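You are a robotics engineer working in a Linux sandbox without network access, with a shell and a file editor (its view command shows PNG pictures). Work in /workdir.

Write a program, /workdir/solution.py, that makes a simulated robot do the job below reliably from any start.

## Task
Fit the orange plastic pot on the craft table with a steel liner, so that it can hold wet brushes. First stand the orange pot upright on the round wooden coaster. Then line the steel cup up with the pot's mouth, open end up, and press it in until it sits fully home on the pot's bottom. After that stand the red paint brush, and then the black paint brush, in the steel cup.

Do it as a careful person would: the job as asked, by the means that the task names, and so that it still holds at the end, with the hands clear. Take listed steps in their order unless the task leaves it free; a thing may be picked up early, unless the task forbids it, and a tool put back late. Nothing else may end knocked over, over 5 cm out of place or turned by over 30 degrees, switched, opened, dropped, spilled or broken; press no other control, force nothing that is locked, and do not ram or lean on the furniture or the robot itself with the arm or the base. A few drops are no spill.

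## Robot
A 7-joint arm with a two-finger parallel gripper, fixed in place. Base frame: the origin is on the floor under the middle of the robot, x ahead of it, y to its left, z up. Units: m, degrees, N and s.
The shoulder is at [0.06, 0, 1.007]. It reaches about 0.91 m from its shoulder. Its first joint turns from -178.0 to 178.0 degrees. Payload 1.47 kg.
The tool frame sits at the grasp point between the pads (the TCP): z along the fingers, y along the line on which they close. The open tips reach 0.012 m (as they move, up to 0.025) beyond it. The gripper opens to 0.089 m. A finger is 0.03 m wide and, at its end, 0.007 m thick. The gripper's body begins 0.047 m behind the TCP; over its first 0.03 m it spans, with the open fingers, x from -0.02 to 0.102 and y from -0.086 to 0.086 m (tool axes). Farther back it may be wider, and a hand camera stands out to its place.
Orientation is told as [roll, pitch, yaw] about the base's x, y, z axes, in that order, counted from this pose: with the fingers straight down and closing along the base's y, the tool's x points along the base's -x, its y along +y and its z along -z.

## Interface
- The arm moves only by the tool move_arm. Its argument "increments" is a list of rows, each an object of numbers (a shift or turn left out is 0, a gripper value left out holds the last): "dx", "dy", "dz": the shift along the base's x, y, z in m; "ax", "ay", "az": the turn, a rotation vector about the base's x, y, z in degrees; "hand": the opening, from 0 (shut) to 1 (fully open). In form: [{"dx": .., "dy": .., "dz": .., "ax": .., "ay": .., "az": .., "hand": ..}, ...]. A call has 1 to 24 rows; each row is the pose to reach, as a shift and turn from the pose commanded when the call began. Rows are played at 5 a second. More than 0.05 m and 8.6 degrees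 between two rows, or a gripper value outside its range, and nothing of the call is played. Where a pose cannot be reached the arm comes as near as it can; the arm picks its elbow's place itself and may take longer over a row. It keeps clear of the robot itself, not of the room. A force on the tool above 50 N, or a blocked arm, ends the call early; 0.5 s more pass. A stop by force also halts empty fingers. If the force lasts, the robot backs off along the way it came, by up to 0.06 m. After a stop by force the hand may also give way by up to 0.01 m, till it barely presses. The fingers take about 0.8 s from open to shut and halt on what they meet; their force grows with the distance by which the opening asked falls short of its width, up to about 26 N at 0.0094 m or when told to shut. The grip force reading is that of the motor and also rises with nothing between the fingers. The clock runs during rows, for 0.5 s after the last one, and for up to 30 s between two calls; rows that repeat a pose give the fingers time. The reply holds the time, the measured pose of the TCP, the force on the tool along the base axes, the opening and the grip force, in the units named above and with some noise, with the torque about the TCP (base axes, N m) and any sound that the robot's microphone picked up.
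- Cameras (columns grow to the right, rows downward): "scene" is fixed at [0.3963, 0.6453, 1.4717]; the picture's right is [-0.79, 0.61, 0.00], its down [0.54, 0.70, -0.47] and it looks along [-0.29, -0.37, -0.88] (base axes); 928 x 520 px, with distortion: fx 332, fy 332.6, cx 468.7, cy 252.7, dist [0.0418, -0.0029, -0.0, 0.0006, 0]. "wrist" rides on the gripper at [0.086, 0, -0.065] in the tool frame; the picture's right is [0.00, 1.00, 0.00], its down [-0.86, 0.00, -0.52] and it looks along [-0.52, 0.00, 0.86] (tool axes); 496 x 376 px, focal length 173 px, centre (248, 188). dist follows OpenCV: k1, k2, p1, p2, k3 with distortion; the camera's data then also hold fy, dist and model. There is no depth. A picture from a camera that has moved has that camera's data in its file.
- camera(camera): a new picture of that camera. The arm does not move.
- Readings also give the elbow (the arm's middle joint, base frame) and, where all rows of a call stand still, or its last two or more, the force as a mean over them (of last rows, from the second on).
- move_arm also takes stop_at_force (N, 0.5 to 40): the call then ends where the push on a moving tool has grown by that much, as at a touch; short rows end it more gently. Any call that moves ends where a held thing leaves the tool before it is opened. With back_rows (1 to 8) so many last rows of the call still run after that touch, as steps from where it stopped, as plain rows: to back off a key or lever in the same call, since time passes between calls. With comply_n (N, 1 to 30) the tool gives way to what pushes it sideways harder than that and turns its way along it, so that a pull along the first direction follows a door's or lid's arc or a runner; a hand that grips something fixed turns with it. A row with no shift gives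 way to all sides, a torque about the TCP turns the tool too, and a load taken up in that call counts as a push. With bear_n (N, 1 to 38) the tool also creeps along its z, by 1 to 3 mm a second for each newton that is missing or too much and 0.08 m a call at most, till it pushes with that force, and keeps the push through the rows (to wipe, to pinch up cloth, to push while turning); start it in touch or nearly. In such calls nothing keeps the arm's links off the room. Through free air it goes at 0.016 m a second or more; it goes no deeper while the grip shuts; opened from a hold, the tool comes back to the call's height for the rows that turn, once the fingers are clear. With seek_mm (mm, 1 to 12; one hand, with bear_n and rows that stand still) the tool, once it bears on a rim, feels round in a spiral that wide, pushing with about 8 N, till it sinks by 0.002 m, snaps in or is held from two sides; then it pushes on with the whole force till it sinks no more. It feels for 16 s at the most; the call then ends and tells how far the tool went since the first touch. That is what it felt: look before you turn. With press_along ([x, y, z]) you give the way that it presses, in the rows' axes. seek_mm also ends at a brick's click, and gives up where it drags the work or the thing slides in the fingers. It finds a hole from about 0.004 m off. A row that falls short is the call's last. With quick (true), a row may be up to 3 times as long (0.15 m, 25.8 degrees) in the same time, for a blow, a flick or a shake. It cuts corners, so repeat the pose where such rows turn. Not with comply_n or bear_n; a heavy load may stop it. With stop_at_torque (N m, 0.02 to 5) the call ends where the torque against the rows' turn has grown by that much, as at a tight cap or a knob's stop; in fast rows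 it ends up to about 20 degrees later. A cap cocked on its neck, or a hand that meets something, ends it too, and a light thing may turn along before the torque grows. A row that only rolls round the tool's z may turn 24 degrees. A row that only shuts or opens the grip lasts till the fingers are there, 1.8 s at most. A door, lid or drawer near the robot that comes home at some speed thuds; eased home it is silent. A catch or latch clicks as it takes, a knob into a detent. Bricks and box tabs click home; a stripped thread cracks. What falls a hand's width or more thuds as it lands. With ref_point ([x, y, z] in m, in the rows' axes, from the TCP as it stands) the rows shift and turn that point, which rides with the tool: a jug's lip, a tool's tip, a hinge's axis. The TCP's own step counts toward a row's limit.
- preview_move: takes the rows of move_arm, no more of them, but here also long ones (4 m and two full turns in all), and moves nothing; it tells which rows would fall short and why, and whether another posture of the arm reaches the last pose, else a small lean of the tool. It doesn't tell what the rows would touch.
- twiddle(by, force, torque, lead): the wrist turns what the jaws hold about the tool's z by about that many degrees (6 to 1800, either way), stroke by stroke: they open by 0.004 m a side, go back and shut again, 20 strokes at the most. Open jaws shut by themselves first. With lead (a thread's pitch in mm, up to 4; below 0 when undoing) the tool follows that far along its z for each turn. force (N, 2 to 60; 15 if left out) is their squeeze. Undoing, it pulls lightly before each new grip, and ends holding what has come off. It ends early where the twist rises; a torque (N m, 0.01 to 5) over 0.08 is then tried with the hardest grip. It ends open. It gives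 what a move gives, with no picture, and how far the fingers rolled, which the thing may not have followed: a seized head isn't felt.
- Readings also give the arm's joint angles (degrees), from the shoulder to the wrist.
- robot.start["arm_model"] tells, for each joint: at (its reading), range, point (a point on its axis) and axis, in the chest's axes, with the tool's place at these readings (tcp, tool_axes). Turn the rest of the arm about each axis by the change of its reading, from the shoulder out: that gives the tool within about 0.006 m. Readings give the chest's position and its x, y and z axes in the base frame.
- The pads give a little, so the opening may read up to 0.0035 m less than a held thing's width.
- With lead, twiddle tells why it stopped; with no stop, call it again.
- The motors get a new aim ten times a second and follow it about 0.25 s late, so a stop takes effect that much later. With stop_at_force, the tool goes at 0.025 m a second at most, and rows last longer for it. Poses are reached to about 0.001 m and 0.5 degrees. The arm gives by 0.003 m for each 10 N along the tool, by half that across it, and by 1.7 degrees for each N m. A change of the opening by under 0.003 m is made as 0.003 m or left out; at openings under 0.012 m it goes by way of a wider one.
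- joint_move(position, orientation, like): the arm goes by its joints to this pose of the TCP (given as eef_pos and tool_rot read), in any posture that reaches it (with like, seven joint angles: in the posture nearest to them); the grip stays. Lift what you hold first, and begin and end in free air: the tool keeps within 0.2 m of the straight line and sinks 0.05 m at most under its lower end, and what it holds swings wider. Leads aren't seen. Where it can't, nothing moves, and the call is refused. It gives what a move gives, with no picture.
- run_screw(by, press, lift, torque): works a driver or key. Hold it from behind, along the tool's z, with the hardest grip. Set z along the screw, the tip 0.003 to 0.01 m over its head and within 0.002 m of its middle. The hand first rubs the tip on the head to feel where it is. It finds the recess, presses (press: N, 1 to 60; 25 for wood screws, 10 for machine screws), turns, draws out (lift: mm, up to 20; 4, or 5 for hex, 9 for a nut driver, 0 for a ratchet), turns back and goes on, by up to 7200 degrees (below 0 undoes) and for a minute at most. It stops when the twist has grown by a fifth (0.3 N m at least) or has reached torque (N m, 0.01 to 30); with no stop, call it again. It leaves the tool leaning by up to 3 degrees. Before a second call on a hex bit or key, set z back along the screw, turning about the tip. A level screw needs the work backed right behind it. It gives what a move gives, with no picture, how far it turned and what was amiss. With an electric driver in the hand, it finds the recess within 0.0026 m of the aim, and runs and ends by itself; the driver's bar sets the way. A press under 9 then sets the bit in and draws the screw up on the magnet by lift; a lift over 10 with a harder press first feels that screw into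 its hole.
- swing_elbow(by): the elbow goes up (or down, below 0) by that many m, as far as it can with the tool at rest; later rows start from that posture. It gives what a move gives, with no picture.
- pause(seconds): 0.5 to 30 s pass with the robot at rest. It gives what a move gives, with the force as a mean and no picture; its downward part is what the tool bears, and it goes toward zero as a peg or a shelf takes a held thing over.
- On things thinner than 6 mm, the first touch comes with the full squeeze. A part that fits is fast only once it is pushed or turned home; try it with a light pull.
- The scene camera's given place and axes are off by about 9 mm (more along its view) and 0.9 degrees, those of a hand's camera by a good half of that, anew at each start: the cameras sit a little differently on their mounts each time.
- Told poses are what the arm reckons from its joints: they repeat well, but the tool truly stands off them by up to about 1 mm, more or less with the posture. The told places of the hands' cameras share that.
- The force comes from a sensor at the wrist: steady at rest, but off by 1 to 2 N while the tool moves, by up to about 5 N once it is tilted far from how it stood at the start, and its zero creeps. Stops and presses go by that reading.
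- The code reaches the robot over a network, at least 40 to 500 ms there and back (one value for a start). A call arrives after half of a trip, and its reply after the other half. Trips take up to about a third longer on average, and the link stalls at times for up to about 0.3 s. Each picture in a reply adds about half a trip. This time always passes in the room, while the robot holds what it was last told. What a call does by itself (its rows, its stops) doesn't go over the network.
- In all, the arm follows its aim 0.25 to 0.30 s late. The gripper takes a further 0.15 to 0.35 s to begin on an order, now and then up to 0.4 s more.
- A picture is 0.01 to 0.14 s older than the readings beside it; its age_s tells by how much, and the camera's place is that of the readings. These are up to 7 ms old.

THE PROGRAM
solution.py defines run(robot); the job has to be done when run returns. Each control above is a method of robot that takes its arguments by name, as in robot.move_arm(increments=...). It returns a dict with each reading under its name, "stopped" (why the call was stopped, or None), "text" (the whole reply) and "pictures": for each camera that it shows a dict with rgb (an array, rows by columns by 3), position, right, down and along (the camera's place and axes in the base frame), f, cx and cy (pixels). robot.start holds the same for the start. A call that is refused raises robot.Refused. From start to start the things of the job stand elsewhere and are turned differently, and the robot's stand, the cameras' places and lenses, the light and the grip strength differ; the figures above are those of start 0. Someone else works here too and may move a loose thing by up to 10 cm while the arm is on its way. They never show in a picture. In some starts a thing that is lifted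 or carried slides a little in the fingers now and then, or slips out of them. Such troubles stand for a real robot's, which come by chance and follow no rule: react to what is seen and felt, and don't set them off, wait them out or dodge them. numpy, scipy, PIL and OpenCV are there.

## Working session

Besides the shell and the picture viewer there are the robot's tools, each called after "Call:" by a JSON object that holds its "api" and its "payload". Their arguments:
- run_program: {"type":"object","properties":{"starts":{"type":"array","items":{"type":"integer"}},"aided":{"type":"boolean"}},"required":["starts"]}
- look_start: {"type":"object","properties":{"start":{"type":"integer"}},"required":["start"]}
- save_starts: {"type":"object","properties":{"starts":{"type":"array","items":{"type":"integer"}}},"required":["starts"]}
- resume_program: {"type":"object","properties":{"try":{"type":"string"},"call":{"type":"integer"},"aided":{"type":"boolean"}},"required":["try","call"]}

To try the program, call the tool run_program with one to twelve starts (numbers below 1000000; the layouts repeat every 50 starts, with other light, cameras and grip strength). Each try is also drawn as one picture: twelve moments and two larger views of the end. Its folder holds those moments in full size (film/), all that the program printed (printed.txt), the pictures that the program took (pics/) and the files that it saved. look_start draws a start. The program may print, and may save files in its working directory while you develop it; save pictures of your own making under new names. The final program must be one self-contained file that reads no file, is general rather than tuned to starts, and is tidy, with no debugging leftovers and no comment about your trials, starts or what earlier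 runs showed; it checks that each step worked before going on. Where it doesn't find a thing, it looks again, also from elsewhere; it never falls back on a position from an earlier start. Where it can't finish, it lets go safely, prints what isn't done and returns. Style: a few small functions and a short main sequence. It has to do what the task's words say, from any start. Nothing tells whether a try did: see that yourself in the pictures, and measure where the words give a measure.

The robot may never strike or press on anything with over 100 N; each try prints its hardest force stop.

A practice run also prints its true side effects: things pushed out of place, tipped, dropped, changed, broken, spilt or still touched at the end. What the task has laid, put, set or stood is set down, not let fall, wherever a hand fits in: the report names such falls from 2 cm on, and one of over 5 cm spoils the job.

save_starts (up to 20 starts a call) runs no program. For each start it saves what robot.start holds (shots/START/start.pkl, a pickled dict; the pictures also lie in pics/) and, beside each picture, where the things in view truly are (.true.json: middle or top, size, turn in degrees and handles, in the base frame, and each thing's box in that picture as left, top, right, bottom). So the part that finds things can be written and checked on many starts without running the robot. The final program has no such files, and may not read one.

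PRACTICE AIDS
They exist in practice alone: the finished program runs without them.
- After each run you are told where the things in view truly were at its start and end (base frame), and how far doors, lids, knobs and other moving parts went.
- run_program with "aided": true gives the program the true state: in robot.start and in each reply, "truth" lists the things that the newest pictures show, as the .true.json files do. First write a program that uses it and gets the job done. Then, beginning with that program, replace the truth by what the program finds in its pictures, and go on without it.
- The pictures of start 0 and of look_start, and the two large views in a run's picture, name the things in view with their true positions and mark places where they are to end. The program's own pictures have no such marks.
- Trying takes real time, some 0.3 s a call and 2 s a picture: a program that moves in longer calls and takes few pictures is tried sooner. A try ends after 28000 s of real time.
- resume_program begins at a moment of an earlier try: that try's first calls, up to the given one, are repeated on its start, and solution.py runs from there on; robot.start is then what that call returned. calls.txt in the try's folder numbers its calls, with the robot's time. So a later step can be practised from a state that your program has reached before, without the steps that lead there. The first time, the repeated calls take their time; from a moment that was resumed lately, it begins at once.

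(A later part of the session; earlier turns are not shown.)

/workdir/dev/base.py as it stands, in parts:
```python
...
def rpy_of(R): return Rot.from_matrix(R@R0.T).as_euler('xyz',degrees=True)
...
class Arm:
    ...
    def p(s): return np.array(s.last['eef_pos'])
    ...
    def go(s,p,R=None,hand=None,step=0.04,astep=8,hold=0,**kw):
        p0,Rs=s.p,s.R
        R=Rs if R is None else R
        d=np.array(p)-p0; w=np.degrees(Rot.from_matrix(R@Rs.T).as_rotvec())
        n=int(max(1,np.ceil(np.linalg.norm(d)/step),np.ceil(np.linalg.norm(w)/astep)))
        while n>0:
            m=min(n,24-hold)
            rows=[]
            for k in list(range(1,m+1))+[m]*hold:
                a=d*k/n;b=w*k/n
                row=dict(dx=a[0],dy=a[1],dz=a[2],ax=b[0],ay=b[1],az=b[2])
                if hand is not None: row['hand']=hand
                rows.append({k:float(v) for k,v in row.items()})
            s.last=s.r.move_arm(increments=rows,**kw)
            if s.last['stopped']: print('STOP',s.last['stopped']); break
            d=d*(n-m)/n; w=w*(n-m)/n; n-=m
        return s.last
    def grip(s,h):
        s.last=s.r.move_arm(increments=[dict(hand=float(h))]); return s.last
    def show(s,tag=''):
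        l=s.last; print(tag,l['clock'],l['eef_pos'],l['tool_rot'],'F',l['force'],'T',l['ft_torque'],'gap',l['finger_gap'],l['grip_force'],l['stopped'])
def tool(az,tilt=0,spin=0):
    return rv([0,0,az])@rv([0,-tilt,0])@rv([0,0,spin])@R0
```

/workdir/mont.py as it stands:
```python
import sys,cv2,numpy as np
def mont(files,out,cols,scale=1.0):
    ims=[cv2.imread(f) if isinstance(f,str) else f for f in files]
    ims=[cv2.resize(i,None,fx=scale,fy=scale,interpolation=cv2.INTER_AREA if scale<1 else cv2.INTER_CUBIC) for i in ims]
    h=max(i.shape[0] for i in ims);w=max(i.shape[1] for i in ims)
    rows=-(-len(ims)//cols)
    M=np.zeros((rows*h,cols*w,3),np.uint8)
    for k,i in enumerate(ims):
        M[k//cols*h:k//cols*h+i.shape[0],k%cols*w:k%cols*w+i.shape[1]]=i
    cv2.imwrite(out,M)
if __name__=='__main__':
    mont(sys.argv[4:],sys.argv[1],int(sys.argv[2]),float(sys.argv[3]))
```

```bash
cd /workdir; grep -v "^\[{" runs/004_start13/printed.txt | cut -c1-220; python3 mont.py m1.png 4 0.9 $(ls runs/004_start13/pics/*wrist.png | tail -10)
```

```text
clock: 2.7
eef_pos: [0.2523, 0.5093, 1.0001]
tool_rot: [-0.2, -0.3, -110.8]
force: [0.4, 0.1, 0.0]
ft_torque: [-0.02, 0.06, 0.01]
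finger_gap: 0.0887
grip_force: 0.0
joint angles: [70.9, 13.6, -1.9, 94.4, 0.7, 72.2, -0.4]
elbow: [0.1012, 0.1132, 1.2791]
chest position: [-0.0, -0.0001, 1.007]
chest axes: [[1.0, 0.0, 0.0], [0.0, 1.0, 0.0], [0.0, 0.0, 1.0]]
at pot 5.8 [0.252, 0.5094, 0.8209] [-0.2, -0.3, -110.6] F [-0.1, -0.1, 0.1] T [0.0, 0.0, 0.01] gap 0.0887 0.0 None
grip 7.9 [0.2523, 0.5098, 0.8213] [-0.1, -0.2, -110.6] F [0.3, 0.0, -0.1] T [-0.02, 0.06, 0.01] gap 0.0788 26.9 None
[0.0, 0.1, 0.2]
lift 10.7 [0.2513, 0.5085, 0.8605] [-0.1, -0.1, -110.7] F [0.4, -0.3, -1.3] T [0.05, 0.05, 0.0] gap 0.0788 27.9 None
[0.5, -0.2, -1.2]
STOP stopped in row 7: the force on the tool changed by as much as was asked; the commanded pose now lies on the row's line, as far along as the tool got
down 16.2 [0.4297, 0.5734, 0.8337] [0.1, 0.2, -122.5] F [-0.1, 0.1, -0.3] T [-0.04, 0.05, 0.01] gap 0.0788 27.3 stopped in row 7: the force on the tool changed by as much as was asked; the commanded pose now lies on the 
clock: 16.2
eef_pos: [0.4297, 0.5734, 0.8337]
tool_rot: [0.1, 0.2, -122.5]
force: [-0.1, 0.1, -0.3]
ft_torque: [-0.04, 0.05, 0.01]
finger_gap: 0.0788
grip_force: 27.3
joint angles: [58.6, 51.2, -2.4, 63.1, 2.0, 65.6, -1.2]
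elbow: [0.198, 0.222, 1.15]
joints allow a turn about the tool's z of: [190.0, -190.0]
chest position: [-0.0, -0.0001, 1.007]
chest axes: [[1.0, 0.0, 0.0], [0.0, 1.0, 0.0], [0.0, 0.0, 1.0]]
stopped in row 7: the force on the tool changed by as much as was asked; the commanded pose now lies on the row's line, as far along as the tool got
up 19.6 [0.4295, 0.572, 0.929] [0.1, 0.2, -122.5] F [0.2, 0.1, 0.0] T [-0.02, 0.04, 0.0] gap 0.0887 0.0 None
in 0.835 28.6 [0.6208, 0.2027, 0.835] [0.1, -0.1, -160.4] F [0.3, 0.1, -0.1] T [-0.01, 0.03, 0.01] gap 0.0265 0.1 None
  open 30.0 [0.6208, 0.2028, 0.8347] [0.1, -0.1, -160.4] F [0.2, -0.2, -0.3] T [0.04, 0.02, 0.01] gap 0.0635 0.2 None
STOP stopped in row 2: the force on the tool changed by as much as was asked; the commanded pose now lies on the row's line, as far along as the tool got
in 0.825 33.1 [0.6231, 0.2037, 0.8403] [0.3, 0.6, -160.4] F [0.4, 0.2, 1.2] T [0.0, 0.02, 0.01] gap 0.0272 0.1 stopped in row 2: the force on the tool changed by as much as was asked; the commanded pose now lies on the r
  open 34.5 [0.6217, 0.2033, 0.8394] [-0.1, 0.2, -160.4] F [0.2, 0.0, 0.0] T [0.0, 0.02, 0.0] gap 0.062 0.0 None
STOP stopped in row 2: the force on the tool changed by as much as was asked; the commanded pose now lies on the row's line, as far along as the tool got
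in 0.815 37.3 [0.6218, 0.2033, 0.8407] [0.0, 0.1, -160.4] F [-0.2, -0.1, 1.2] T [-0.04, 0.03, 0.0] gap 0.0272 0.2 stopped in row 2: the force on the tool changed by as much as was asked; the commanded pose now lies on th
  open 38.8 [0.6219, 0.2033, 0.8407] [0.0, 0.1, -160.4] F [0.3, -0.1, 0.0] T [0.01, 0.05, 0.01] gap 0.062 0.0 None
STOP stopped in row 2: the force on the tool changed by as much as was asked; the commanded pose now lies on the row's line, as far along as the tool got
in 0.805 41.8 [0.6223, 0.2032, 0.8407] [0.0, 0.1, -160.4] F [0.4, -0.2, 0.5] T [0.01, 0.03, 0.01] gap 0.0272 0.4 stopped in row 2: the force on the tool changed by as much as was asked; the commanded pose now lies on the
  open 43.3 [0.6212, 0.2036, 0.8406] [0.0, 0.1, -160.4] F [0.3, -0.2, 0.0] T [0.02, 0.05, 0.0] gap 0.062 0.1 None
  open 48.0 [0.626, 0.2012, 0.8312] [0.5, 0.8, -160.3] F [0.2, 0.3, 0.0] T [-0.04, 0.03, 0.01] gap 0.062 0.1 None
lift 49.2 [0.6142, 0.2064, 0.9386] [0.0, 0.0, -160.4] F [0.3, -0.1, -0.2] T [0.02, 0.06, 0.01] gap 0.062 0.2 None
[0.3, -0.1, 0.0]
over 54.1 [0.4293, 0.5738, 0.9499] [-0.1, -0.3, -122.6] F [0.2, 0.0, -0.3] T [-0.01, 0.03, 0.0] gap 0.062 0.1 None
down 57.0 [0.429, 0.5725, 0.9004] [-0.1, -0.2, -122.7] F [0.3, -0.1, 0.3] T [-0.01, 0.05, 0.0] gap 0.062 0.1 None
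down 59.0 [0.4288, 0.5728, 0.87] [-0.1, -0.2, -122.7] F [0.3, 0.0, 0.2] T [-0.01, 0.04, 0.0] gap 0.062 0.2 None
STOP stopped in row 5: the force on the tool changed by as much as was asked; the commanded pose now lies on the row's line, as far along as the tool got
down 60.8 [0.4303, 0.5745, 0.8693] [0.1, 0.2, -122.7] F [0.5, -0.2, 3.1] T [-0.03, 0.1, 0.03] gap 0.0568 0.9 stopped in row 5: the force on the tool changed by as much as was asked; the commanded pose now lies on the row
clock: 60.8
eef_pos: [0.4303, 0.5745, 0.8693]
tool_rot: [0.1, 0.2, -122.7]
force: [0.5, -0.2, 3.1]
ft_torque: [-0.03, 0.1, 0.03]
finger_gap: 0.0568
grip_force: 0.9
joint angles: [57.0, 49.9, 0.4, 59.4, -0.4, 70.5, 0.1]
elbow: [0.1999, 0.2173, 1.1561]
joints allow a turn about the tool's z of: [190.0, -190.0]
chest position: [-0.0001, -0.0002, 1.007]
chest axes: [[1.0, 0.0, 0.0001], [0.0, 1.0, 0.0001], [-0.0001, -0.0001, 1.0]]
stopped in row 5: the force on the tool changed by as much as was asked; the commanded pose now lies on the row's line, as far along as the tool got
```

View /workdir/m1.png

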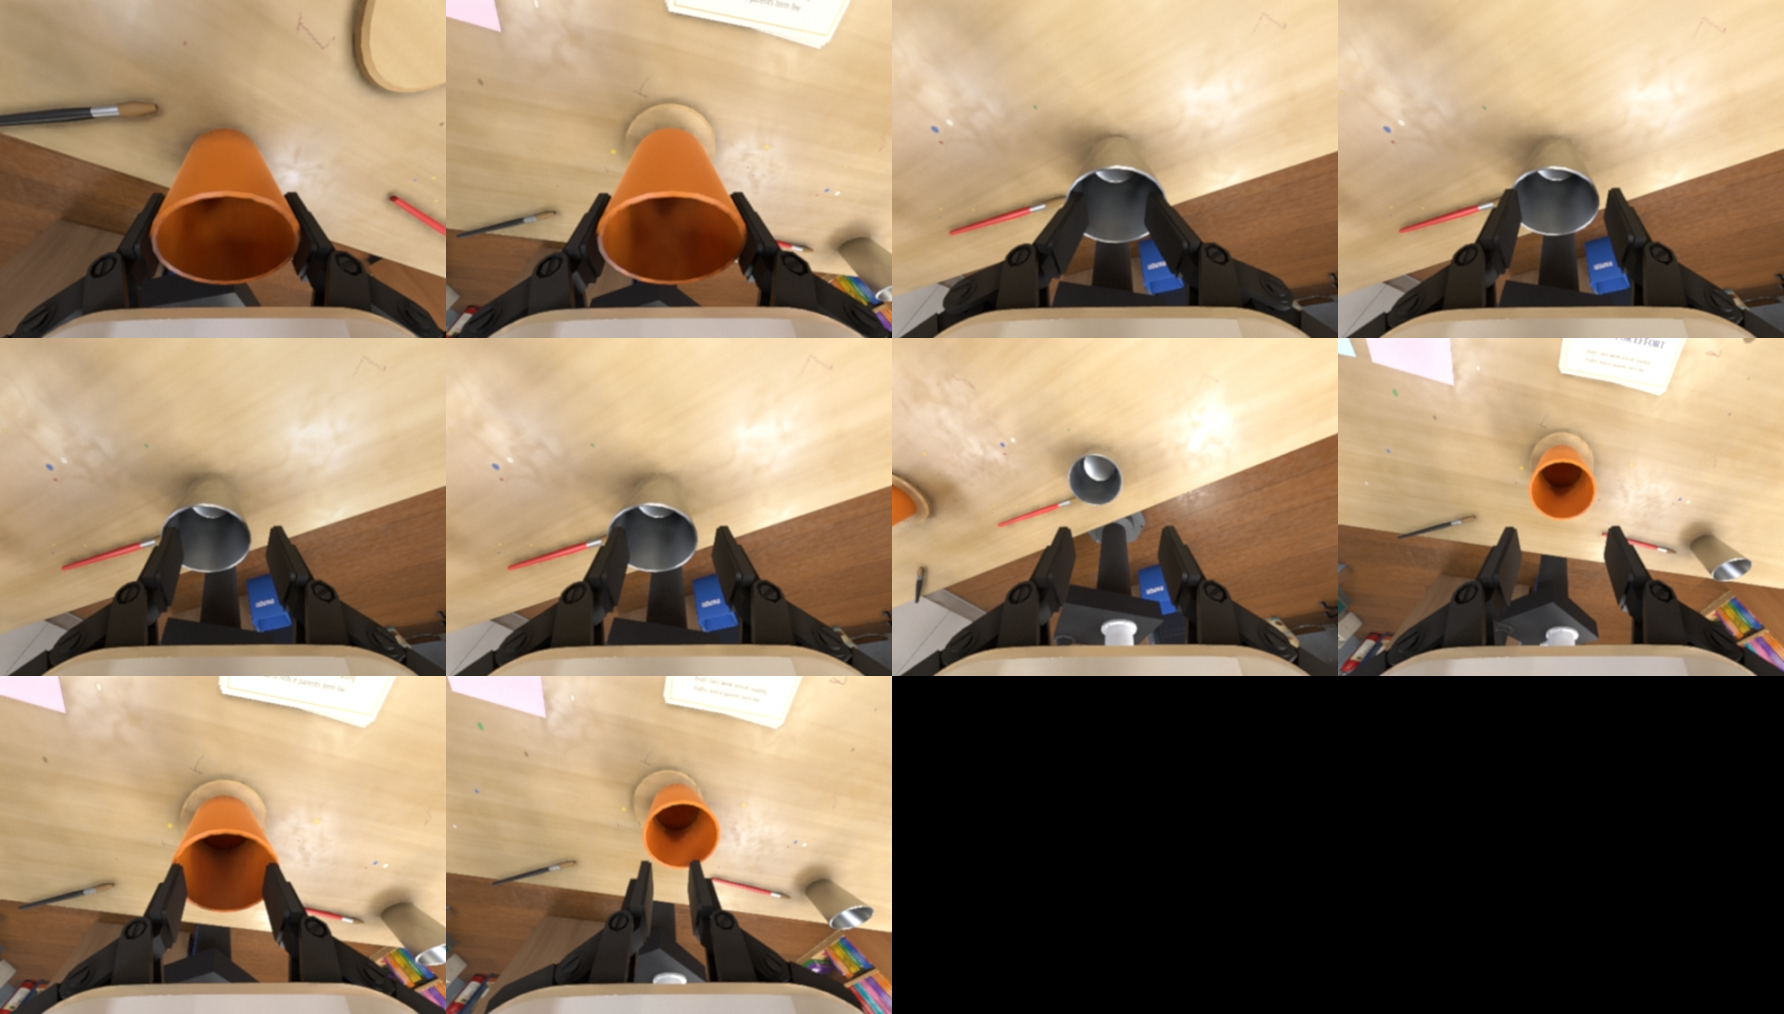

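```bash
cd /workdir; cat > dev/e2.py <<'E'
def azof(c): return np.degrees(np.arctan2(c[1],c[0]-.06))
def tr(robot):
    r=robot.camera(camera='wrist')
    print([(t['name'],t['centre'],t['tilt'],t['foot_top_z']) for t in r['truth'] if 'cup' in t['name']])
def run(robot):
    a=Arm(robot)
    T={t['name']:np.array(t['centre']) for t in robot.start['truth']}
    P,C,K=T['pencil cup'],T['wooden coaster'],T['steel cup']
    az=azof(K)
    a.last=robot.joint_move(position=[K[0],K[1],1.0],orientation=list(rpy_of(tool(az,0,180))),like=[az,0,0,80,0,80,0])
    a.go([K[0],K[1],0.87],hand=0.2)
    for z in [0.825,0.815,0.805,0.795]:
        a.go([K[0],K[1],z],hand=0.2,step=0.01,stop_at_force=5); a.show('in %.3f'%z)
        if a.last['stopped']: break
        for h in [0.3,0.35,0.4,0.45,0.5,0.55,0.6]:
            a.grip(h); a.show('  open %.4f'%(h*.089))
            if a.last['finger_gap']<h*.089-0.003: break
        tr(robot); a.grip(0.2)
    a.go([K[0],K[1],0.82]);a.grip(0.6); a.show('  open')
    a.go([K[0],K[1],0.95]); a.show('lift'); print(robot.pause(seconds=1)['force']); tr(robot)
    C=P
    a.go([C[0],C[1],0.95],tool(azof(C),0,180));a.show('over'); tr(robot)
    for z in [0.90,0.87,0.85,0.84,0.835,0.83,0.825,0.82,0.815]:
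        a.go([C[0],C[1],z],step=0.005,stop_at_force=15); a.show('down')
        if a.last['stopped']: break
    tr(robot)
    a.grip(0.2); a.go([C[0],C[1],0.93]); tr(robot)
E
sed -i "s/l\['grip_force'\],l\['stopped'\])/l['grip_force'],(l['stopped'] or '')[:50])/; s/print('STOP',s.last\['stopped'\]); break/break/" dev/base.py
cat dev/base.py dev/e2.py > solution.py
```

```text
(no output)
```

Call:
{"api": "run_program", "payload": {"starts": [13], "aided": true}}

```text
start 13: the program ran to its end; ended at 73 s after 53 calls; force stops 0; side effects: none; picture: runs/005_start13/film.png
truly, at the start (base frame, m): pencil cup middle [0.252, 0.509, 0.788], turned 24.0 degrees; wooden coaster middle [0.429, 0.573, 0.746], turned -49.0 degrees; steel cup middle [0.62, 0.204, 0.778], turned 79.0 degrees; paint brush middle [0.485, 0.32, 0.745], turned -51.0 degrees; paint brush middle [0.124, 0.611, 0.745], turned -17.0 degrees
truly, at the end (base frame, m): pencil cup middle [0.252, 0.513, 0.788], turned 24.0 degrees; wooden coaster middle [0.429, 0.573, 0.746], turned -49.0 degrees; steel cup middle [0.253, 0.514, 0.782], turned 123.0 degrees; paint brush middle [0.485, 0.32, 0.745], turned -51.0 degrees; paint brush middle [0.124, 0.611, 0.745], turned -17.0 degrees; greeting card middle [0.382, 0.834, 0.74], turned -47.0 degrees; award card middle [0.587, 0.672, 0.742], turned -41.0 degrees; award card middle [0.587, 0.672, 0.741], turned -43.0 degrees; award card middle [0.587, 0.672, 0.74], turned -45.0 degrees
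, 0.1, -160.1] F [0.3, 0.1, 0.0] T [-0.02, 0.03, 0.0] gap 0.0335 0.0 
  open 0.0401 40.6 [0.6197, 0.2045, 0.8046] [0.3, 0.1, -160.1] F [0.4, -0.4, -0.5] T [0.05, 0.07, 0.02] gap 0.0352 0.1 
[('pencil cup', [0.252, 0.509, 0.788], 0, [0.74, 0.835]), ('steel cup', [0.619, 0.205, 0.778], 0, [0.74, 0.815])]
in 0.795 43.6 [0.6196, 0.2034, 0.7948] [0.3, 0.0, -160.1] F [0.2, 0.2, 0.1] T [-0.02, 0.03, 0.0] gap 0.0173 0.0 
  open 0.0267 44.6 [0.6196, 0.2036, 0.7952] [0.2, 0.1, -160.0] F [0.2, 0.3, 0.5] T [0.01, 0.05, 0.0] gap 0.0227 0.0 
[('pencil cup', [0.252, 0.509, 0.788], 0, [0.74, 0.835]), ('steel cup', [0.619, 0.204, 0.778], 0, [0.74, 0.815])]
  open 49.2 [0.6202, 0.2041, 0.8201] [0.2, 0.1, -160.0] F [0.3, 0.1, -0.6] T [-0.01, 0.04, 0.0] gap 0.0527 0.1 
lift 50.7 [0.6203, 0.2039, 0.949] [0.0, -0.1, -160.1] F [0.2, -0.1, -0.9] T [0.02, 0.04, 0.01] gap 0.0527 0.1 
[0.4, -0.1, -0.7]
[('pencil cup', [0.252, 0.509, 0.788], 0, [0.74, 0.835]), ('steel cup', [0.621, 0.205, 0.909], 2, [0.87, 0.949])]
over 55.6 [0.2528, 0.5091, 0.9508] [0.1, 0.0, -110.6] F [0.4, -0.2, -0.4] T [0.03, 0.04, -0.01] gap 0.0527 0.2 
[('pencil cup', [0.252, 0.509, 0.788], 0, [0.74, 0.835]), ('steel cup', [0.251, 0.511, 0.91], 2, [0.871, 0.95])]
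down 58.6 [0.2513, 0.5093, 0.9001] [0.0, 0.0, -110.6] F [0.1, 0.1, -0.8] T [-0.01, 0.01, 0.02] gap 0.0527 0.0 
down 60.6 [0.2519, 0.5092, 0.8698] [0.0, 0.0, -110.6] F [0.2, -0.1, -0.5] T [0.01, 0.03, 0.0] gap 0.0527 0.1 
down 62.1 [0.2519, 0.5089, 0.8505] [0.0, 0.0, -110.6] F [0.4, 0.0, -0.2] T [0.01, 0.06, 0.0] gap 0.0527 0.1 
down 63.4 [0.252, 0.5088, 0.839] [0.0, 0.0, -110.5] F [0.3, 0.0, -0.5] T [-0.01, 0.05, 0.01] gap 0.0527 0.0 
down 64.2 [0.2522, 0.5087, 0.8356] [0.0, 0.0, -110.6] F [0.4, 0.1, -0.2] T [-0.02, 0.06, 0.01] gap 0.0527 0.0 
down 65.3 [0.2522, 0.5089, 0.83] [0.0, 0.0, -110.6] F [-0.1, -0.3, -0.3] T [0.04, -0.01, 0.0] gap 0.0527 0.1 
down 66.4 [0.2525, 0.5092, 0.8256] [0.0, 0.0, -110.6] F [0.5, -0.4, 0.0] T [0.02, 0.04, 0.0] gap 0.0527 0.0 
down 67.5 [0.252, 0.5106, 0.8257] [0.0, 0.4, -110.6] F [-0.8, -3.4, 10.2] T [0.11, -0.05, 0.01] gap 0.0512 0.0 
down 69.1 [0.2523, 0.5122, 0.8258] [0.0, 1.1, -110.5] F [-0.1, -0.8, 0.9] T [0.01, 0.03, 0.01] gap 0.0508 0.1 stopped in row 3: the force on the tool changed by
[('pencil cup', [0.252, 0.512, 0.788], 0, [0.74, 0.835]), ('steel cup', [0.252, 0.513, 0.782], 0, [0.744, 0.819])]
[('pencil cup', [0.252, 0.513, 0.788], 0, [0.74, 0.835]), ('steel cup', [0.253, 0.514, 0.782], 0, [0.744, 0.819])]
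```

```bash
cd /workdir; head -26 runs/005_start13/printed.txt | cut -c1-150; python3 mont.py m1.png 4 0.9 $(ls runs/005_start13/pics/*wrist.png | tail -8)
```

```text
in 0.825 7.3 [0.6194, 0.2042, 0.8252] [0.1, -0.1, -160.1] F [0.1, -0.1, 0.0] T [0.01, 0.03, 0.0] gap 0.018 0.1 
  open 0.0267 8.6 [0.6193, 0.2042, 0.8252] [0.1, -0.1, -160.1] F [0.0, -0.4, -0.3] T [0.05, 0.02, 0.0] gap 0.0267 0.0 
  open 0.0311 9.9 [0.6194, 0.2042, 0.8253] [0.1, -0.1, -160.1] F [0.2, -0.1, 0.1] T [0.02, 0.04, 0.0] gap 0.0307 0.1 
  open 0.0356 11.1 [0.6194, 0.2042, 0.8252] [0.1, 0.0, -160.1] F [0.3, -0.1, 0.0] T [0.03, 0.02, 0.0] gap 0.0352 0.1 
  open 0.0401 12.2 [0.6194, 0.2042, 0.8252] [0.1, 0.0, -160.1] F [0.2, -0.1, -0.2] T [0.02, 0.03, 0.0] gap 0.0395 0.1 
  open 0.0445 13.5 [0.6193, 0.2042, 0.8249] [0.1, 0.0, -160.1] F [0.2, 0.1, -0.7] T [-0.02, 0.03, 0.01] gap 0.0447 0.0 
  open 0.0490 14.8 [0.6194, 0.2043, 0.8246] [0.1, 0.0, -160.1] F [0.3, -0.2, -0.6] T [0.02, 0.06, 0.0] gap 0.0488 0.0 
  open 0.0534 16.1 [0.6194, 0.2043, 0.8244] [0.1, 0.0, -160.1] F [0.2, 0.1, -0.5] T [-0.02, 0.04, 0.0] gap 0.0545 0.0 
[('pencil cup', [0.252, 0.509, 0.788], 0, [0.74, 0.835]), ('steel cup', [0.618, 0.204, 0.78], 3, [0.74, 0.82])]
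in 0.815 18.7 [0.6198, 0.2041, 0.8143] [0.1, -0.1, -160.1] F [0.1, 0.0, 0.3] T [-0.01, 0.01, 0.01] gap 0.0173 0.1 
  open 0.0267 20.0 [0.6197, 0.2039, 0.8146] [0.1, -0.1, -160.1] F [0.2, -0.2, 0.1] T [0.02, 0.03, 0.01] gap 0.0265 0.1 
  open 0.0311 21.2 [0.6197, 0.2039, 0.8146] [0.1, -0.1, -160.1] F [0.0, -0.1, -0.4] T [0.03, 0.01, 0.01] gap 0.0305 0.1 
  open 0.0356 22.5 [0.6196, 0.2039, 0.8145] [0.1, -0.1, -160.1] F [0.1, 0.0, 0.0] T [-0.01, 0.06, 0.01] gap 0.0348 0.1 
  open 0.0401 24.0 [0.6196, 0.2039, 0.8146] [0.1, -0.2, -160.1] F [0.0, -0.1, 0.2] T [-0.01, 0.08, 0.02] gap 0.038 0.1 
  open 0.0445 25.3 [0.6195, 0.2039, 0.8146] [0.0, -0.3, -160.1] F [0.0, -0.2, -0.2] T [0.04, 0.06, 0.01] gap 0.0428 0.0 
  open 0.0490 26.6 [0.6195, 0.2039, 0.8143] [0.0, -0.3, -160.1] F [0.1, 0.1, -0.6] T [-0.02, 0.03, 0.01] gap 0.0473 0.0 
  open 0.0534 27.9 [0.6199, 0.2039, 0.816] [0.0, -0.3, -160.1] F [0.3, -0.3, 1.8] T [0.04, 0.08, 0.0] gap 0.0532 0.2 
[('pencil cup', [0.252, 0.509, 0.788], 0, [0.74, 0.835]), ('steel cup', [0.621, 0.203, 0.779], 2, [0.739, 0.818])]
in 0.805 31.1 [0.6199, 0.2047, 0.8055] [0.3, 0.0, -160.0] F [0.7, 0.1, 0.3] T [-0.02, 0.11, 0.01] gap 0.018 0.0 
  open 0.0267 32.4 [0.6196, 0.2044, 0.805] [0.3, 0.0, -160.1] F [0.3, -0.3, -0.3] T [0.04, 0.06, 0.01] gap 0.0267 0.1 
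  open 0.0311 33.7 [0.6196, 0.2044, 0.805] [0.3, 0.1, -160.1] F [0.5, -0.1, 0.1] T [0.03, 0.05, 0.01] gap 0.03 0.1 
  open 0.0356 34.9 [0.6196, 0.2044, 0.805] [0.3, 0.1, -160.1] F [0.3, 0.1, 0.0] T [-0.02, 0.03, 0.0] gap 0.0335 0.0 
  open 0.0401 40.6 [0.6197, 0.2045, 0.8046] [0.3, 0.1, -160.1] F [0.4, -0.4, -0.5] T [0.05, 0.07, 0.02] gap 0.0352 0.1 
[('pencil cup', [0.252, 0.509, 0.788], 0, [0.74, 0.835]), ('steel cup', [0.619, 0.205, 0.778], 0, [0.74, 0.815])]
in 0.795 43.6 [0.6196, 0.2034, 0.7948] [0.3, 0.0, -160.1] F [0.2, 0.2, 0.1] T [-0.02, 0.03, 0.0] gap 0.0173 0.0 
  open 0.0267 44.6 [0.6196, 0.2036, 0.7952] [0.2, 0.1, -160.0] F [0.2, 0.3, 0.5] T [0.01, 0.05, 0.0] gap 0.0227 0.0 
```

View /workdir/m1.png

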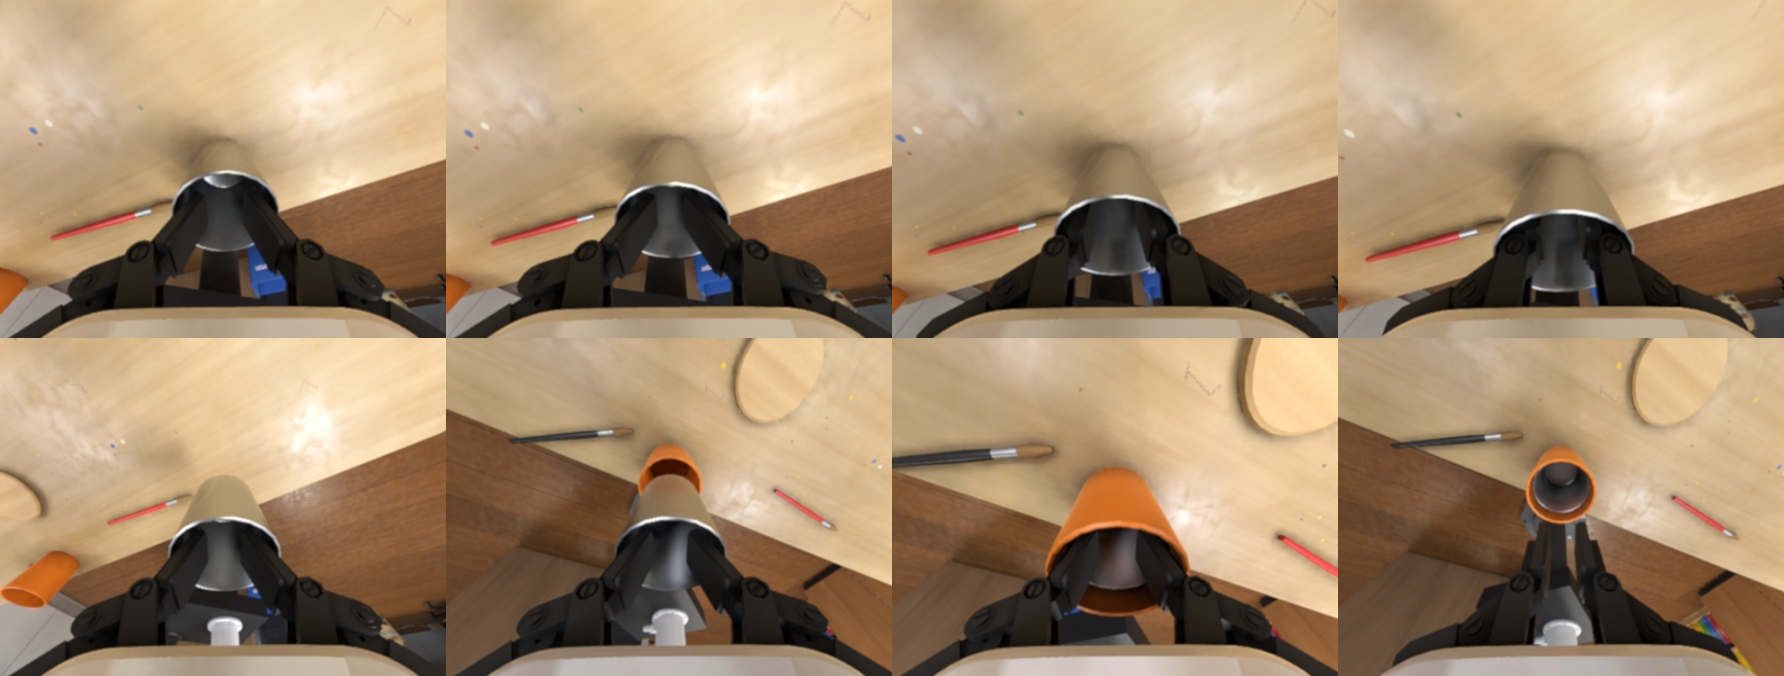

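```bash
cd /workdir; cat > dev/e2.py <<'E'
def azof(c): return np.degrees(np.arctan2(c[1],c[0]-.06))
def tr(robot):
    r=robot.camera(camera='wrist')
    print([(t['name'],t['centre'],t['tilt'],t['foot_top_z']) for t in r['truth'] if t['name'] in('pencil cup','steel cup')])
    return {t['name']:np.array(t['centre']) for t in r['truth']}
def probe(a,robot,P,tilt,g,zc):
    R=tool(azof(P),tilt,180); z=R[:,2]
    aim=np.array([P[0],P[1],0])-z*0.018*np.array([1,1,0])
    a.go(aim+[0,0,0.875],R,hand=g/.089); a.go(aim+[0,0,0.875])
    a.go(aim+[0,0,0.80],step=0.004,stop_at_force=4); a.show('probe t%d g%.3f'%(tilt,g))
    a.go(a.p+[0,0,0.05]); return tr(robot)['pencil cup']
def run(robot):
    a=Arm(robot)
    T={t['name']:np.array(t['centre']) for t in robot.start['truth']}
    P,C,K=T['pencil cup'],T['wooden coaster'],T['steel cup']
    az=azof(P)
    a.last=robot.joint_move(position=[P[0],P[1],1.0],orientation=list(rpy_of(tool(az,0,180))),like=[az,0,0,80,0,80,0])
    for t in (0,20):
        for g in (0.036,0.040,0.044,0.048): P=probe(a,robot,P,t,g,0)
    a.go([P[0],P[1],0.93],hand=1)
    a.go([K[0],K[1],0.93],tool(azof(K),0,180),hand=1)
    a.go([K[0],K[1],0.85]);a.go([K[0],K[1],0.825],step=0.01); a.grip(0); a.show('grip')
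    a.go([K[0],K[1],0.94]); a.show('lift'); tr(robot)
    a.go([P[0],P[1],0.94],tool(azof(P),0,180));a.show('over'); tr(robot)
    a.go([P[0],P[1],0.84],step=0.005,stop_at_force=4); a.show('down'); tr(robot)
    a.grip(1); print(a.last['text']); a.go(a.p+[0,0,0.05]); P=tr(robot)['pencil cup']
    for t in (0,20):
        for g in (0.036,0.040,0.044,0.048): P=probe(a,robot,P,t,g,0)
E
cat dev/base.py dev/e2.py > solution.py
```

```text
(no output)
```

Call:
{"api": "run_program", "payload": {"starts": [13], "aided": true}}

```text
start 13: the program ran to its end; ended at 128 s after 95 calls; force stops 0; side effects: pencil cup was dropped, not set down; pencil cup was let fall 5 cm into its place; picture: runs/006_start13/film.png
truly, at the start (base frame, m): pencil cup middle [0.252, 0.509, 0.788], turned 24.0 degrees; wooden coaster middle [0.429, 0.573, 0.746], turned -49.0 degrees; steel cup middle [0.62, 0.204, 0.778], turned 79.0 degrees; paint brush middle [0.485, 0.32, 0.745], turned -51.0 degrees; paint brush middle [0.124, 0.611, 0.745], turned -17.0 degrees
truly, at the end (base frame, m): pencil cup middle [0.252, 0.516, 0.788], turned 22.0 degrees; wooden coaster middle [0.429, 0.573, 0.746], turned -49.0 degrees; steel cup middle [0.252, 0.516, 0.782], turned 122.0 degrees; paint brush middle [0.485, 0.32, 0.745], turned -51.0 degrees; paint brush middle [0.124, 0.611, 0.745], turned -17.0 degrees; greeting card middle [0.382, 0.834, 0.74], turned -47.0 degrees; award card middle [0.587, 0.672, 0.742], turned -41.0 degrees; award card middle [0.587, 0.672, 0.741], turned -43.0 degrees; award card middle [0.587, 0.672, 0.74], turned -45.0 degrees; greeting card middle [0.293, 0.923, 0.74], turned -42.0 degrees
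st position: [-0.0, -0.0001, 1.007]
chest axes: [[1.0, 0.0, 0.0], [0.0, 1.0, 0.0], [0.0, 0.0, 1.0]]
[('pencil cup', [0.25, 0.506, 0.788], 0, [0.74, 0.835]), ('steel cup', [0.25, 0.507, 0.782], 0, [0.744, 0.819])]
probe t0 g0.036 82.7 [0.2501, 0.5055, 0.8361] [0.0, 0.0, -110.4] F [0.2, -0.4, 0.9] T [0.02, 0.02, 0.0] gap 0.0365 0.1 stopped in row 13: the force on the tool changed b
[('pencil cup', [0.25, 0.507, 0.788], 0, [0.74, 0.835]), ('steel cup', [0.25, 0.507, 0.782], 0, [0.744, 0.819])]
probe t0 g0.040 89.0 [0.2502, 0.5075, 0.8414] [0.0, 0.0, -110.9] F [0.3, -0.2, -0.3] T [0.03, 0.05, 0.0] gap 0.04 0.0 stopped in row 11: the force on the tool changed b
[('pencil cup', [0.25, 0.507, 0.788], 0, [0.74, 0.835]), ('steel cup', [0.25, 0.507, 0.834], 0, [0.796, 0.872])]
probe t0 g0.044 95.8 [0.2507, 0.5074, 0.8352] [0.1, 0.3, -110.4] F [0.3, 0.2, 0.9] T [0.05, 0.03, 0.01] gap 0.0435 0.0 stopped in row 13: the force on the tool changed b
[('pencil cup', [0.25, 0.507, 0.788], 0, [0.74, 0.835]), ('steel cup', [0.249, 0.507, 0.831], 0, [0.793, 0.869])]
probe t0 g0.048 102.5 [0.2505, 0.5074, 0.8368] [0.1, 0.0, -110.5] F [0.2, 0.1, -1.0] T [0.02, 0.01, 0.02] gap 0.0465 0.0 stopped in row 12: the force on the tool changed b
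[('pencil cup', [0.249, 0.507, 0.838], 0, [0.79, 0.886]), ('steel cup', [0.25, 0.507, 0.832], 0, [0.794, 0.87])]
probe t20 g0.036 108.4 [0.2472, 0.5018, 0.8503] [-0.1, 20.3, -110.5] F [0.5, 0.6, 0.9] T [0.02, 0.05, 0.02] gap 0.036 0.0 stopped in row 9: the force on the tool changed by
[('pencil cup', [0.252, 0.516, 0.788], 0, [0.74, 0.835]), ('steel cup', [0.252, 0.516, 0.782], 0, [0.744, 0.819])]
probe t20 g0.040 114.8 [0.2503, 0.5101, 0.8369] [0.0, 19.9, -110.5] F [0.2, 0.2, -0.4] T [0.05, 0.03, 0.02] gap 0.04 0.0 stopped in row 12: the force on the tool changed b
[('pencil cup', [0.252, 0.514, 0.788], 0, [0.74, 0.835]), ('steel cup', [0.252, 0.515, 0.782], 0, [0.744, 0.819])]
probe t20 g0.044 120.7 [0.2492, 0.5083, 0.8508] [-0.1, 19.8, -110.5] F [0.3, -0.9, 1.2] T [0.02, 0.12, 0.06] gap 0.0445 0.2 stopped in row 9: the force on the tool changed by
[('pencil cup', [0.251, 0.515, 0.788], 0, [0.74, 0.835]), ('steel cup', [0.252, 0.515, 0.782], 0, [0.744, 0.819])]
probe t20 g0.048 126.7 [0.2492, 0.5098, 0.8504] [0.0, 20.4, -110.0] F [0.4, 0.1, 0.6] T [0.03, 0.05, 0.04] gap 0.0485 0.0 stopped in row 9: the force on the tool changed by
[('pencil cup', [0.252, 0.516, 0.788], 0, [0.74, 0.835]), ('steel cup', [0.252, 0.516, 0.782], 0, [0.744, 0.819])]
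```

```bash
cd /workdir; cat $(ls -d runs/* | tail -1)/printed.txt | cut -c1-140 | sed 's/stopped in row.*//'
```

```text
probe t0 g0.036 9.7 [0.2523, 0.5095, 0.8175] [-0.1, -0.1, -110.6] F [0.3, 0.7, 0.6] T [-0.03, 0.04, 0.0] gap 0.036 0.0 
[('pencil cup', [0.252, 0.509, 0.788], 0, [0.74, 0.835]), ('steel cup', [0.62, 0.204, 0.778], 0, [0.74, 0.815])]
probe t0 g0.040 17.2 [0.2522, 0.5095, 0.8188] [0.4, 0.3, -110.6] F [0.2, -0.4, 1.0] T [0.01, 0.04, -0.01] gap 0.0405 0.1 
[('pencil cup', [0.251, 0.509, 0.788], 0, [0.74, 0.835]), ('steel cup', [0.62, 0.204, 0.778], 0, [0.74, 0.815])]
probe t0 g0.044 23.1 [0.251, 0.5091, 0.8511] [-0.2, -0.2, -110.5] F [0.2, -0.1, 0.5] T [-0.03, 0.03, 0.01] gap 0.0445 0.1 
[('pencil cup', [0.251, 0.509, 0.788], 0, [0.74, 0.835]), ('steel cup', [0.62, 0.204, 0.778], 0, [0.74, 0.815])]
probe t0 g0.048 28.9 [0.251, 0.5094, 0.8506] [0.0, -0.2, -110.6] F [0.0, 0.7, 1.1] T [-0.04, -0.05, 0.03] gap 0.0485 0.0 
[('pencil cup', [0.251, 0.509, 0.788], 0, [0.74, 0.835]), ('steel cup', [0.62, 0.204, 0.778], 0, [0.74, 0.815])]
probe t20 g0.036 36.1 [0.2495, 0.5037, 0.8253] [0.1, 19.9, -110.5] F [0.3, 0.5, 0.6] T [-0.01, 0.06, 0.02] gap 0.036 0.1 
[('pencil cup', [0.251, 0.508, 0.788], 0, [0.74, 0.835]), ('steel cup', [0.62, 0.204, 0.778], 0, [0.74, 0.815])]
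probe t20 g0.040 42.7 [0.2488, 0.5027, 0.834] [0.1, 19.9, -110.5] F [0.4, 0.0, -0.1] T [0.0, 0.06, 0.03] gap 0.0405 0.0 
[('pencil cup', [0.25, 0.505, 0.788], 0, [0.74, 0.835]), ('steel cup', [0.62, 0.204, 0.778], 0, [0.74, 0.815])]
probe t20 g0.044 48.6 [0.2478, 0.4995, 0.8508] [0.0, 20.0, -110.5] F [-0.3, 0.0, 0.8] T [-0.02, 0.05, 0.01] gap 0.0445 0.2 
[('pencil cup', [0.25, 0.506, 0.788], 0, [0.74, 0.835]), ('steel cup', [0.62, 0.204, 0.778], 0, [0.74, 0.815])]
probe t20 g0.048 54.5 [0.2483, 0.5011, 0.8505] [-0.3, 19.9, -111.1] F [0.3, -0.4, 1.1] T [-0.03, -0.01, 0.0] gap 0.0485 0.2 
[('pencil cup', [0.25, 0.506, 0.788], 0, [0.74, 0.835]), ('steel cup', [0.62, 0.204, 0.778], 0, [0.74, 0.815])]
grip 64.9 [0.62, 0.2043, 0.8252] [0.1, 0.1, -159.8] F [0.3, -0.2, 0.4] T [0.02, 0.06, 0.0] gap 0.0695 27.8 
lift 66.3 [0.6191, 0.2045, 0.9395] [0.1, 0.0, -159.8] F [0.4, 0.1, -0.5] T [-0.01, 0.05, 0.0] gap 0.0695 27.3 
[('pencil cup', [0.25, 0.506, 0.788], 0, [0.74, 0.835]), ('steel cup', [0.619, 0.205, 0.892], 0, [0.854, 0.93])]
over 69.6 [0.2504, 0.5061, 0.9406] [0.0, 0.0, -110.4] F [0.1, 0.3, -0.4] T [-0.04, 0.01, 0.0] gap 0.0695 28.1 
[('pencil cup', [0.25, 0.506, 0.788], 0, [0.74, 0.835]), ('steel cup', [0.249, 0.507, 0.893], 0, [0.855, 0.93])]
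down 74.4 [0.2511, 0.5059, 0.8545] [0.0, 0.0, -110.4] F [-0.2, 0.2, 0.6] T [-0.01, -0.06, 0.02] gap 0.0695 28.0 
[('pencil cup', [0.25, 0.506, 0.788], 0, [0.74, 0.835]), ('steel cup', [0.251, 0.506, 0.807], 0, [0.769, 0.845])]
clock: 75.8
eef_pos: [0.2501, 0.5064, 0.8544]
tool_rot: [0.0, 0.0, -110.4]
force: [0.2, -0.4, 0.0]
mean force: [0.2, -0.12, 0.2]
ft_torque: [0.07, 0.03, 0.0]
finger_gap: 0.0887
grip_force: 0.1
joint angles: [62.6, 20.9, 7.4, 109.4, -3.4, 50.0, 2.2]
elbow: [0.1238, 0.1389, 1.2622]
joints allow a turn about the tool's z of: [190.0, -210.0]
chest position: [-0.0, -0.0001, 1.007]
chest axes: [[1.0, 0.0, 0.0], [0.0, 1.0, 0.0], [0.0, 0.0, 1.0]]
[('pencil cup', [0.25, 0.506, 0.788], 0, [0.74, 0.835]), ('steel cup', [0.25, 0.507, 0.782], 0, [0.744, 0.819])]
probe t0 g0.036 82.7 [0.2501, 0.5055, 0.8361] [0.0, 0.0, -110.4] F [0.2, -0.4, 0.9] T [0.02, 0.02, 0.0] gap 0.0365 0.1 
[('pencil cup', [0.25, 0.507, 0.788], 0, [0.74, 0.835]), ('steel cup', [0.25, 0.507, 0.782], 0, [0.744, 0.819])]
probe t0 g0.040 89.0 [0.2502, 0.5075, 0.8414] [0.0, 0.0, -110.9] F [0.3, -0.2, -0.3] T [0.03, 0.05, 0.0] gap 0.04 0.0 
[('pencil cup', [0.25, 0.507, 0.788], 0, [0.74, 0.835]), ('steel cup', [0.25, 0.507, 0.834], 0, [0.796, 0.872])]
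probe t0 g0.044 95.8 [0.2507, 0.5074, 0.8352] [0.1, 0.3, -110.4] F [0.3, 0.2, 0.9] T [0.05, 0.03, 0.01] gap 0.0435 0.0 
[('pencil cup', [0.25, 0.507, 0.788], 0, [0.74, 0.835]), ('steel cup', [0.249, 0.507, 0.831], 0, [0.793, 0.869])]
probe t0 g0.048 102.5 [0.2505, 0.5074, 0.8368] [0.1, 0.0, -110.5] F [0.2, 0.1, -1.0] T [0.02, 0.01, 0.02] gap 0.0465 0.0 
[('pencil cup', [0.249, 0.507, 0.838], 0, [0.79, 0.886]), ('steel cup', [0.25, 0.507, 0.832], 0, [0.794, 0.87])]
probe t20 g0.036 108.4 [0.2472, 0.5018, 0.8503] [-0.1, 20.3, -110.5] F [0.5, 0.6, 0.9] T [0.02, 0.05, 0.02] gap 0.036 0.0 
[('pencil cup', [0.252, 0.516, 0.788], 0, [0.74, 0.835]), ('steel cup', [0.252, 0.516, 0.782], 0, [0.744, 0.819])]
probe t20 g0.040 114.8 [0.2503, 0.5101, 0.8369] [0.0, 19.9, -110.5] F [0.2, 0.2, -0.4] T [0.05, 0.03, 0.02] gap 0.04 0.0 
[('pencil cup', [0.252, 0.514, 0.788], 0, [0.74, 0.835]), ('steel cup', [0.252, 0.515, 0.782], 0, [0.744, 0.819])]
probe t20 g0.044 120.7 [0.2492, 0.5083, 0.8508] [-0.1, 19.8, -110.5] F [0.3, -0.9, 1.2] T [0.02, 0.12, 0.06] gap 0.0445 0.2 
[('pencil cup', [0.251, 0.515, 0.788], 0, [0.74, 0.835]), ('steel cup', [0.252, 0.515, 0.782], 0, [0.744, 0.819])]
probe t20 g0.048 126.7 [0.2492, 0.5098, 0.8504] [0.0, 20.4, -110.0] F [0.4, 0.1, 0.6] T [0.03, 0.05, 0.04] gap 0.0485 0.0 
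[('pencil cup', [0.252, 0.516, 0.788], 0, [0.74, 0.835]), ('steel cup', [0.252, 0.516, 0.782], 0, [0.744, 0.819])]
```

```bash
cd /workdir; cat > dev/e2.py <<'E'
def azof(c): return np.degrees(np.arctan2(c[1],c[0]-.06))
def run(robot):
    a=Arm(robot); az=45; u=np.array([.7071,.7071,0]); S=np.array([.06,0,0])
    a.last=robot.joint_move(position=list(S+u*.5+[0,0,1.03]),orientation=list(rpy_of(tool(az,31,180))),like=[az,0,0,80,0,50,0])
    seen={}
    for z in (10,45,80):
        v=np.array([np.cos(np.radians(z)),np.sin(np.radians(z)),0])
        a.go(S+v*.5+[0,0,1.03],tool(z,31,180)); r=robot.camera(camera='wrist')
        for t in r['truth']: seen[t['name']+str(t['centre'])]=t
    a.go(S+u*.6+[0,0,.9],tool(az,0,180))
    r=robot.preview_move(increments=[dict(dx=.7071*d,dy=.7071*d) for d in (0.05,0.08,0.09,0.1,0.105,.11,.12)]); print(r)
    r=robot.preview_move(increments=[dict(az=d) for d in (60,120,170,200,260)]); print(r)
    r=robot.preview_move(increments=[dict(az=d) for d in (60,)]); print(r)
    for rr in (.68,.69,.695,.70,.705,.71):
        a.go(S+u*rr+[0,0,.9],tool(az,0,180)); p=a.p-S
        print(rr,np.hypot(p[0],p[1]).round(4),p[2],a.last['tool_rot'],a.last['joint angles'],np.hypot(rr-.076,.9+.2467-1.007).round(4),a.last['stopped'])
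    print(a.last.keys())
    for k,t in sorted(seen.items()):
        c=t['centre']; 
        if 'size' in t and np.hypot(c[0]-.06,c[1])<1.1: print(t['name'],'n=%.2f l=%.2f r=%.2f'%((c[0]+c[1]-.06)*.7071,(c[1]-c[0]+.06)*.7071,np.hypot(c[0]-.06,c[1])),t['size'])
E
cat dev/base.py dev/e2.py > solution.py
```

```text
(no output)
```

Call:
{"api": "run_program", "payload": {"starts": [13], "aided": true}}

```text
start 13: the program ran to its end; ended at 20 s after 17 calls; force stops 0; side effects: none; picture: runs/007_start13/film.png
truly, at the start (base frame, m): pencil cup middle [0.252, 0.509, 0.788], turned 24.0 degrees; wooden coaster middle [0.429, 0.573, 0.746], turned -49.0 degrees; steel cup middle [0.62, 0.204, 0.778], turned 79.0 degrees; paint brush middle [0.485, 0.32, 0.745], turned -51.0 degrees; paint brush middle [0.124, 0.611, 0.745], turned -17.0 degrees
truly, at the end (base frame, m): pencil cup middle [0.252, 0.509, 0.788], turned 24.0 degrees; wooden coaster middle [0.429, 0.573, 0.746], turned -49.0 degrees; steel cup middle [0.62, 0.204, 0.778], turned 79.0 degrees; paint brush middle [0.485, 0.32, 0.745], turned -51.0 degrees; paint brush middle [0.124, 0.611, 0.745], turned -17.0 degrees; award card middle [0.587, 0.672, 0.742], turned -41.0 degrees; award card middle [0.587, 0.672, 0.741], turned -43.0 degrees; award card middle [0.587, 0.672, 0.74], turned -45.0 degrees; wooden door plaque middle [0.824, 0.57, 0.746], turned 137.0 degrees; glue gun stand switch middle [0.55, 0.882, 0.771], turned to -12.0 degrees (shut -12.0, open 12.0); ink pad middle [0.938, 0.457, 0.747], turned 135.0 degrees; greeting card middle [0.382, 0.834, 0.74], turned -47.0 degrees; seal press die middle [0.822, 0.822, 0.82], slid to -0.0 (shut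 0.0, open 0.024); red paint pot middle [0.931, 0.648, 0.763], turned 135.0 degrees
truly, parts that move: glue gun stand switch turns from -12 (shut) to 12 (open) degrees: -12 at the start, -12 to -12 on the way, -12 at the end; seal press die slides from 0 (shut) to 24 (open) mm: -0 at the start, -0 to -0 on the way, -0 at the end
t_top_z': [0.74, 0.752]}], 'pictures': {}}
{'stopped': None, 'text': 'every row is in reach', 'every row is in reach': '', 'truth': [{'name': 'pencil cup', 'centre': [0.252, 0.509, 0.788], 'size': [0.08, 0.078, 0.095], 'yaw': 24.0, 'tilt': 0, 'foot_top_z': [0.74, 0.835]}, {'name': 'wooden coaster', 'centre': [0.429, 0.573, 0.746], 'size': [0.11, 0.11, 0.012], 'yaw': -49.0, 'tilt': 0, 'foot_top_z': [0.74, 0.752]}, {'name': 'steel cup', 'centre': [0.62, 0.204, 0.778], 'size': [0.07, 0.068, 0.075], 'yaw': 79.0, 'tilt': 0, 'foot_top_z': [0.74, 0.815]}, {'name': 'paint brush', 'centre': [0.485, 0.32, 0.745], 'size': [0.2, 0.013, 0.011], 'yaw': -51.0, 'tilt': 0, 'foot_top_z': [0.74, 0.751]}, {'name': 'paint brush', 'centre': [0.124, 0.611, 0.745], 'size': [0.2, 0.013, 0.011], 'yaw': -17.0, 'tilt': 0, 'foot_top_z': [0.74, 0.751]}, {'name': 'award card', 'centre': [0.587, 0.672, 0.742], 'size': [0.148, 0.105, 0.001], 'yaw': -41.0, 'tilt': 0, 'foot_top_z': [0.742, 0.742]}, {'name': 'award card', 'centre': [0.587, 0.672, 0.741], 'size': [0.148, 0.105, 0.001], 'yaw': -43.0, 'tilt': 0, 'foot_top_z': [0.741, 0.742]}, {'name': 'award card', 'centre': [0.587, 0.672, 0.74], 'size': [0.148, 0.105, 0.001], 'yaw': -45.0, 'tilt': 0, 'foot_top_z': [0.74, 0.741]}, {'name': 'wooden door plaque', 'centre': [0.824, 0.57, 0.746], 'size': [0.12, 0.08, 0.012], 'yaw': 137.0, 'tilt': 0, 'foot_top_z': [0.74, 0.752]}], 'pictures': {}}
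0.68 0.6802 0.9001 [-0.2, -0.1, -134.9] [25.6, 54.1, 39.4, 55.7, -31.3, 79.3, 12.7] 0.6199 None
0.69 0.6899 0.8995 [0.3, 0.3, -135.4] [27.9, 56.5, 38.3, 50.7, -31.9, 80.7, 12.4] 0.6297 None
0.695 0.695 0.8998 [-0.2, 0.0, -134.9] [29.5, 58.6, 38.0, 46.1, -31.8, 82.8, 10.9] 0.6346 None
0.7 0.7001 0.9005 [-0.2, 0.1, -134.9] [31.4, 60.9, 37.3, 41.2, -32.0, 84.6, 10.0] 0.6394 None
0.705 0.7047 0.9002 [0.1, -0.3, -135.0] [34.8, 64.8, 36.1, 32.5, -32.3, 88.5, 8.3] 0.6443 None
0.71 0.7092 0.8992 [-0.2, 0.1, -134.9] [37.6, 68.3, 35.0, 24.9, -32.1, 90.8, 6.5] 0.6492 None
dict_keys(['stopped', 'text', 'clock', 'eef_pos', 'tool_rot', 'force', 'ft_torque', 'finger_gap', 'grip_force', 'joint angles', 'elbow', "joints allow a turn about the tool's z of", 'chest position', 'chest axes', 'truth', 'pictures'])
paint brush n=0.48 l=0.39 r=0.61 [0.2, 0.013, 0.011]
paint brush n=0.53 l=-0.07 r=0.53 [0.2, 0.013, 0.011]
pencil cup n=0.50 l=0.22 r=0.54 [0.08, 0.078, 0.095]
steel cup n=0.54 l=-0.25 r=0.60 [0.07, 0.068, 0.075]
wooden coaster n=0.67 l=0.14 r=0.68 [0.11, 0.11, 0.012]
```

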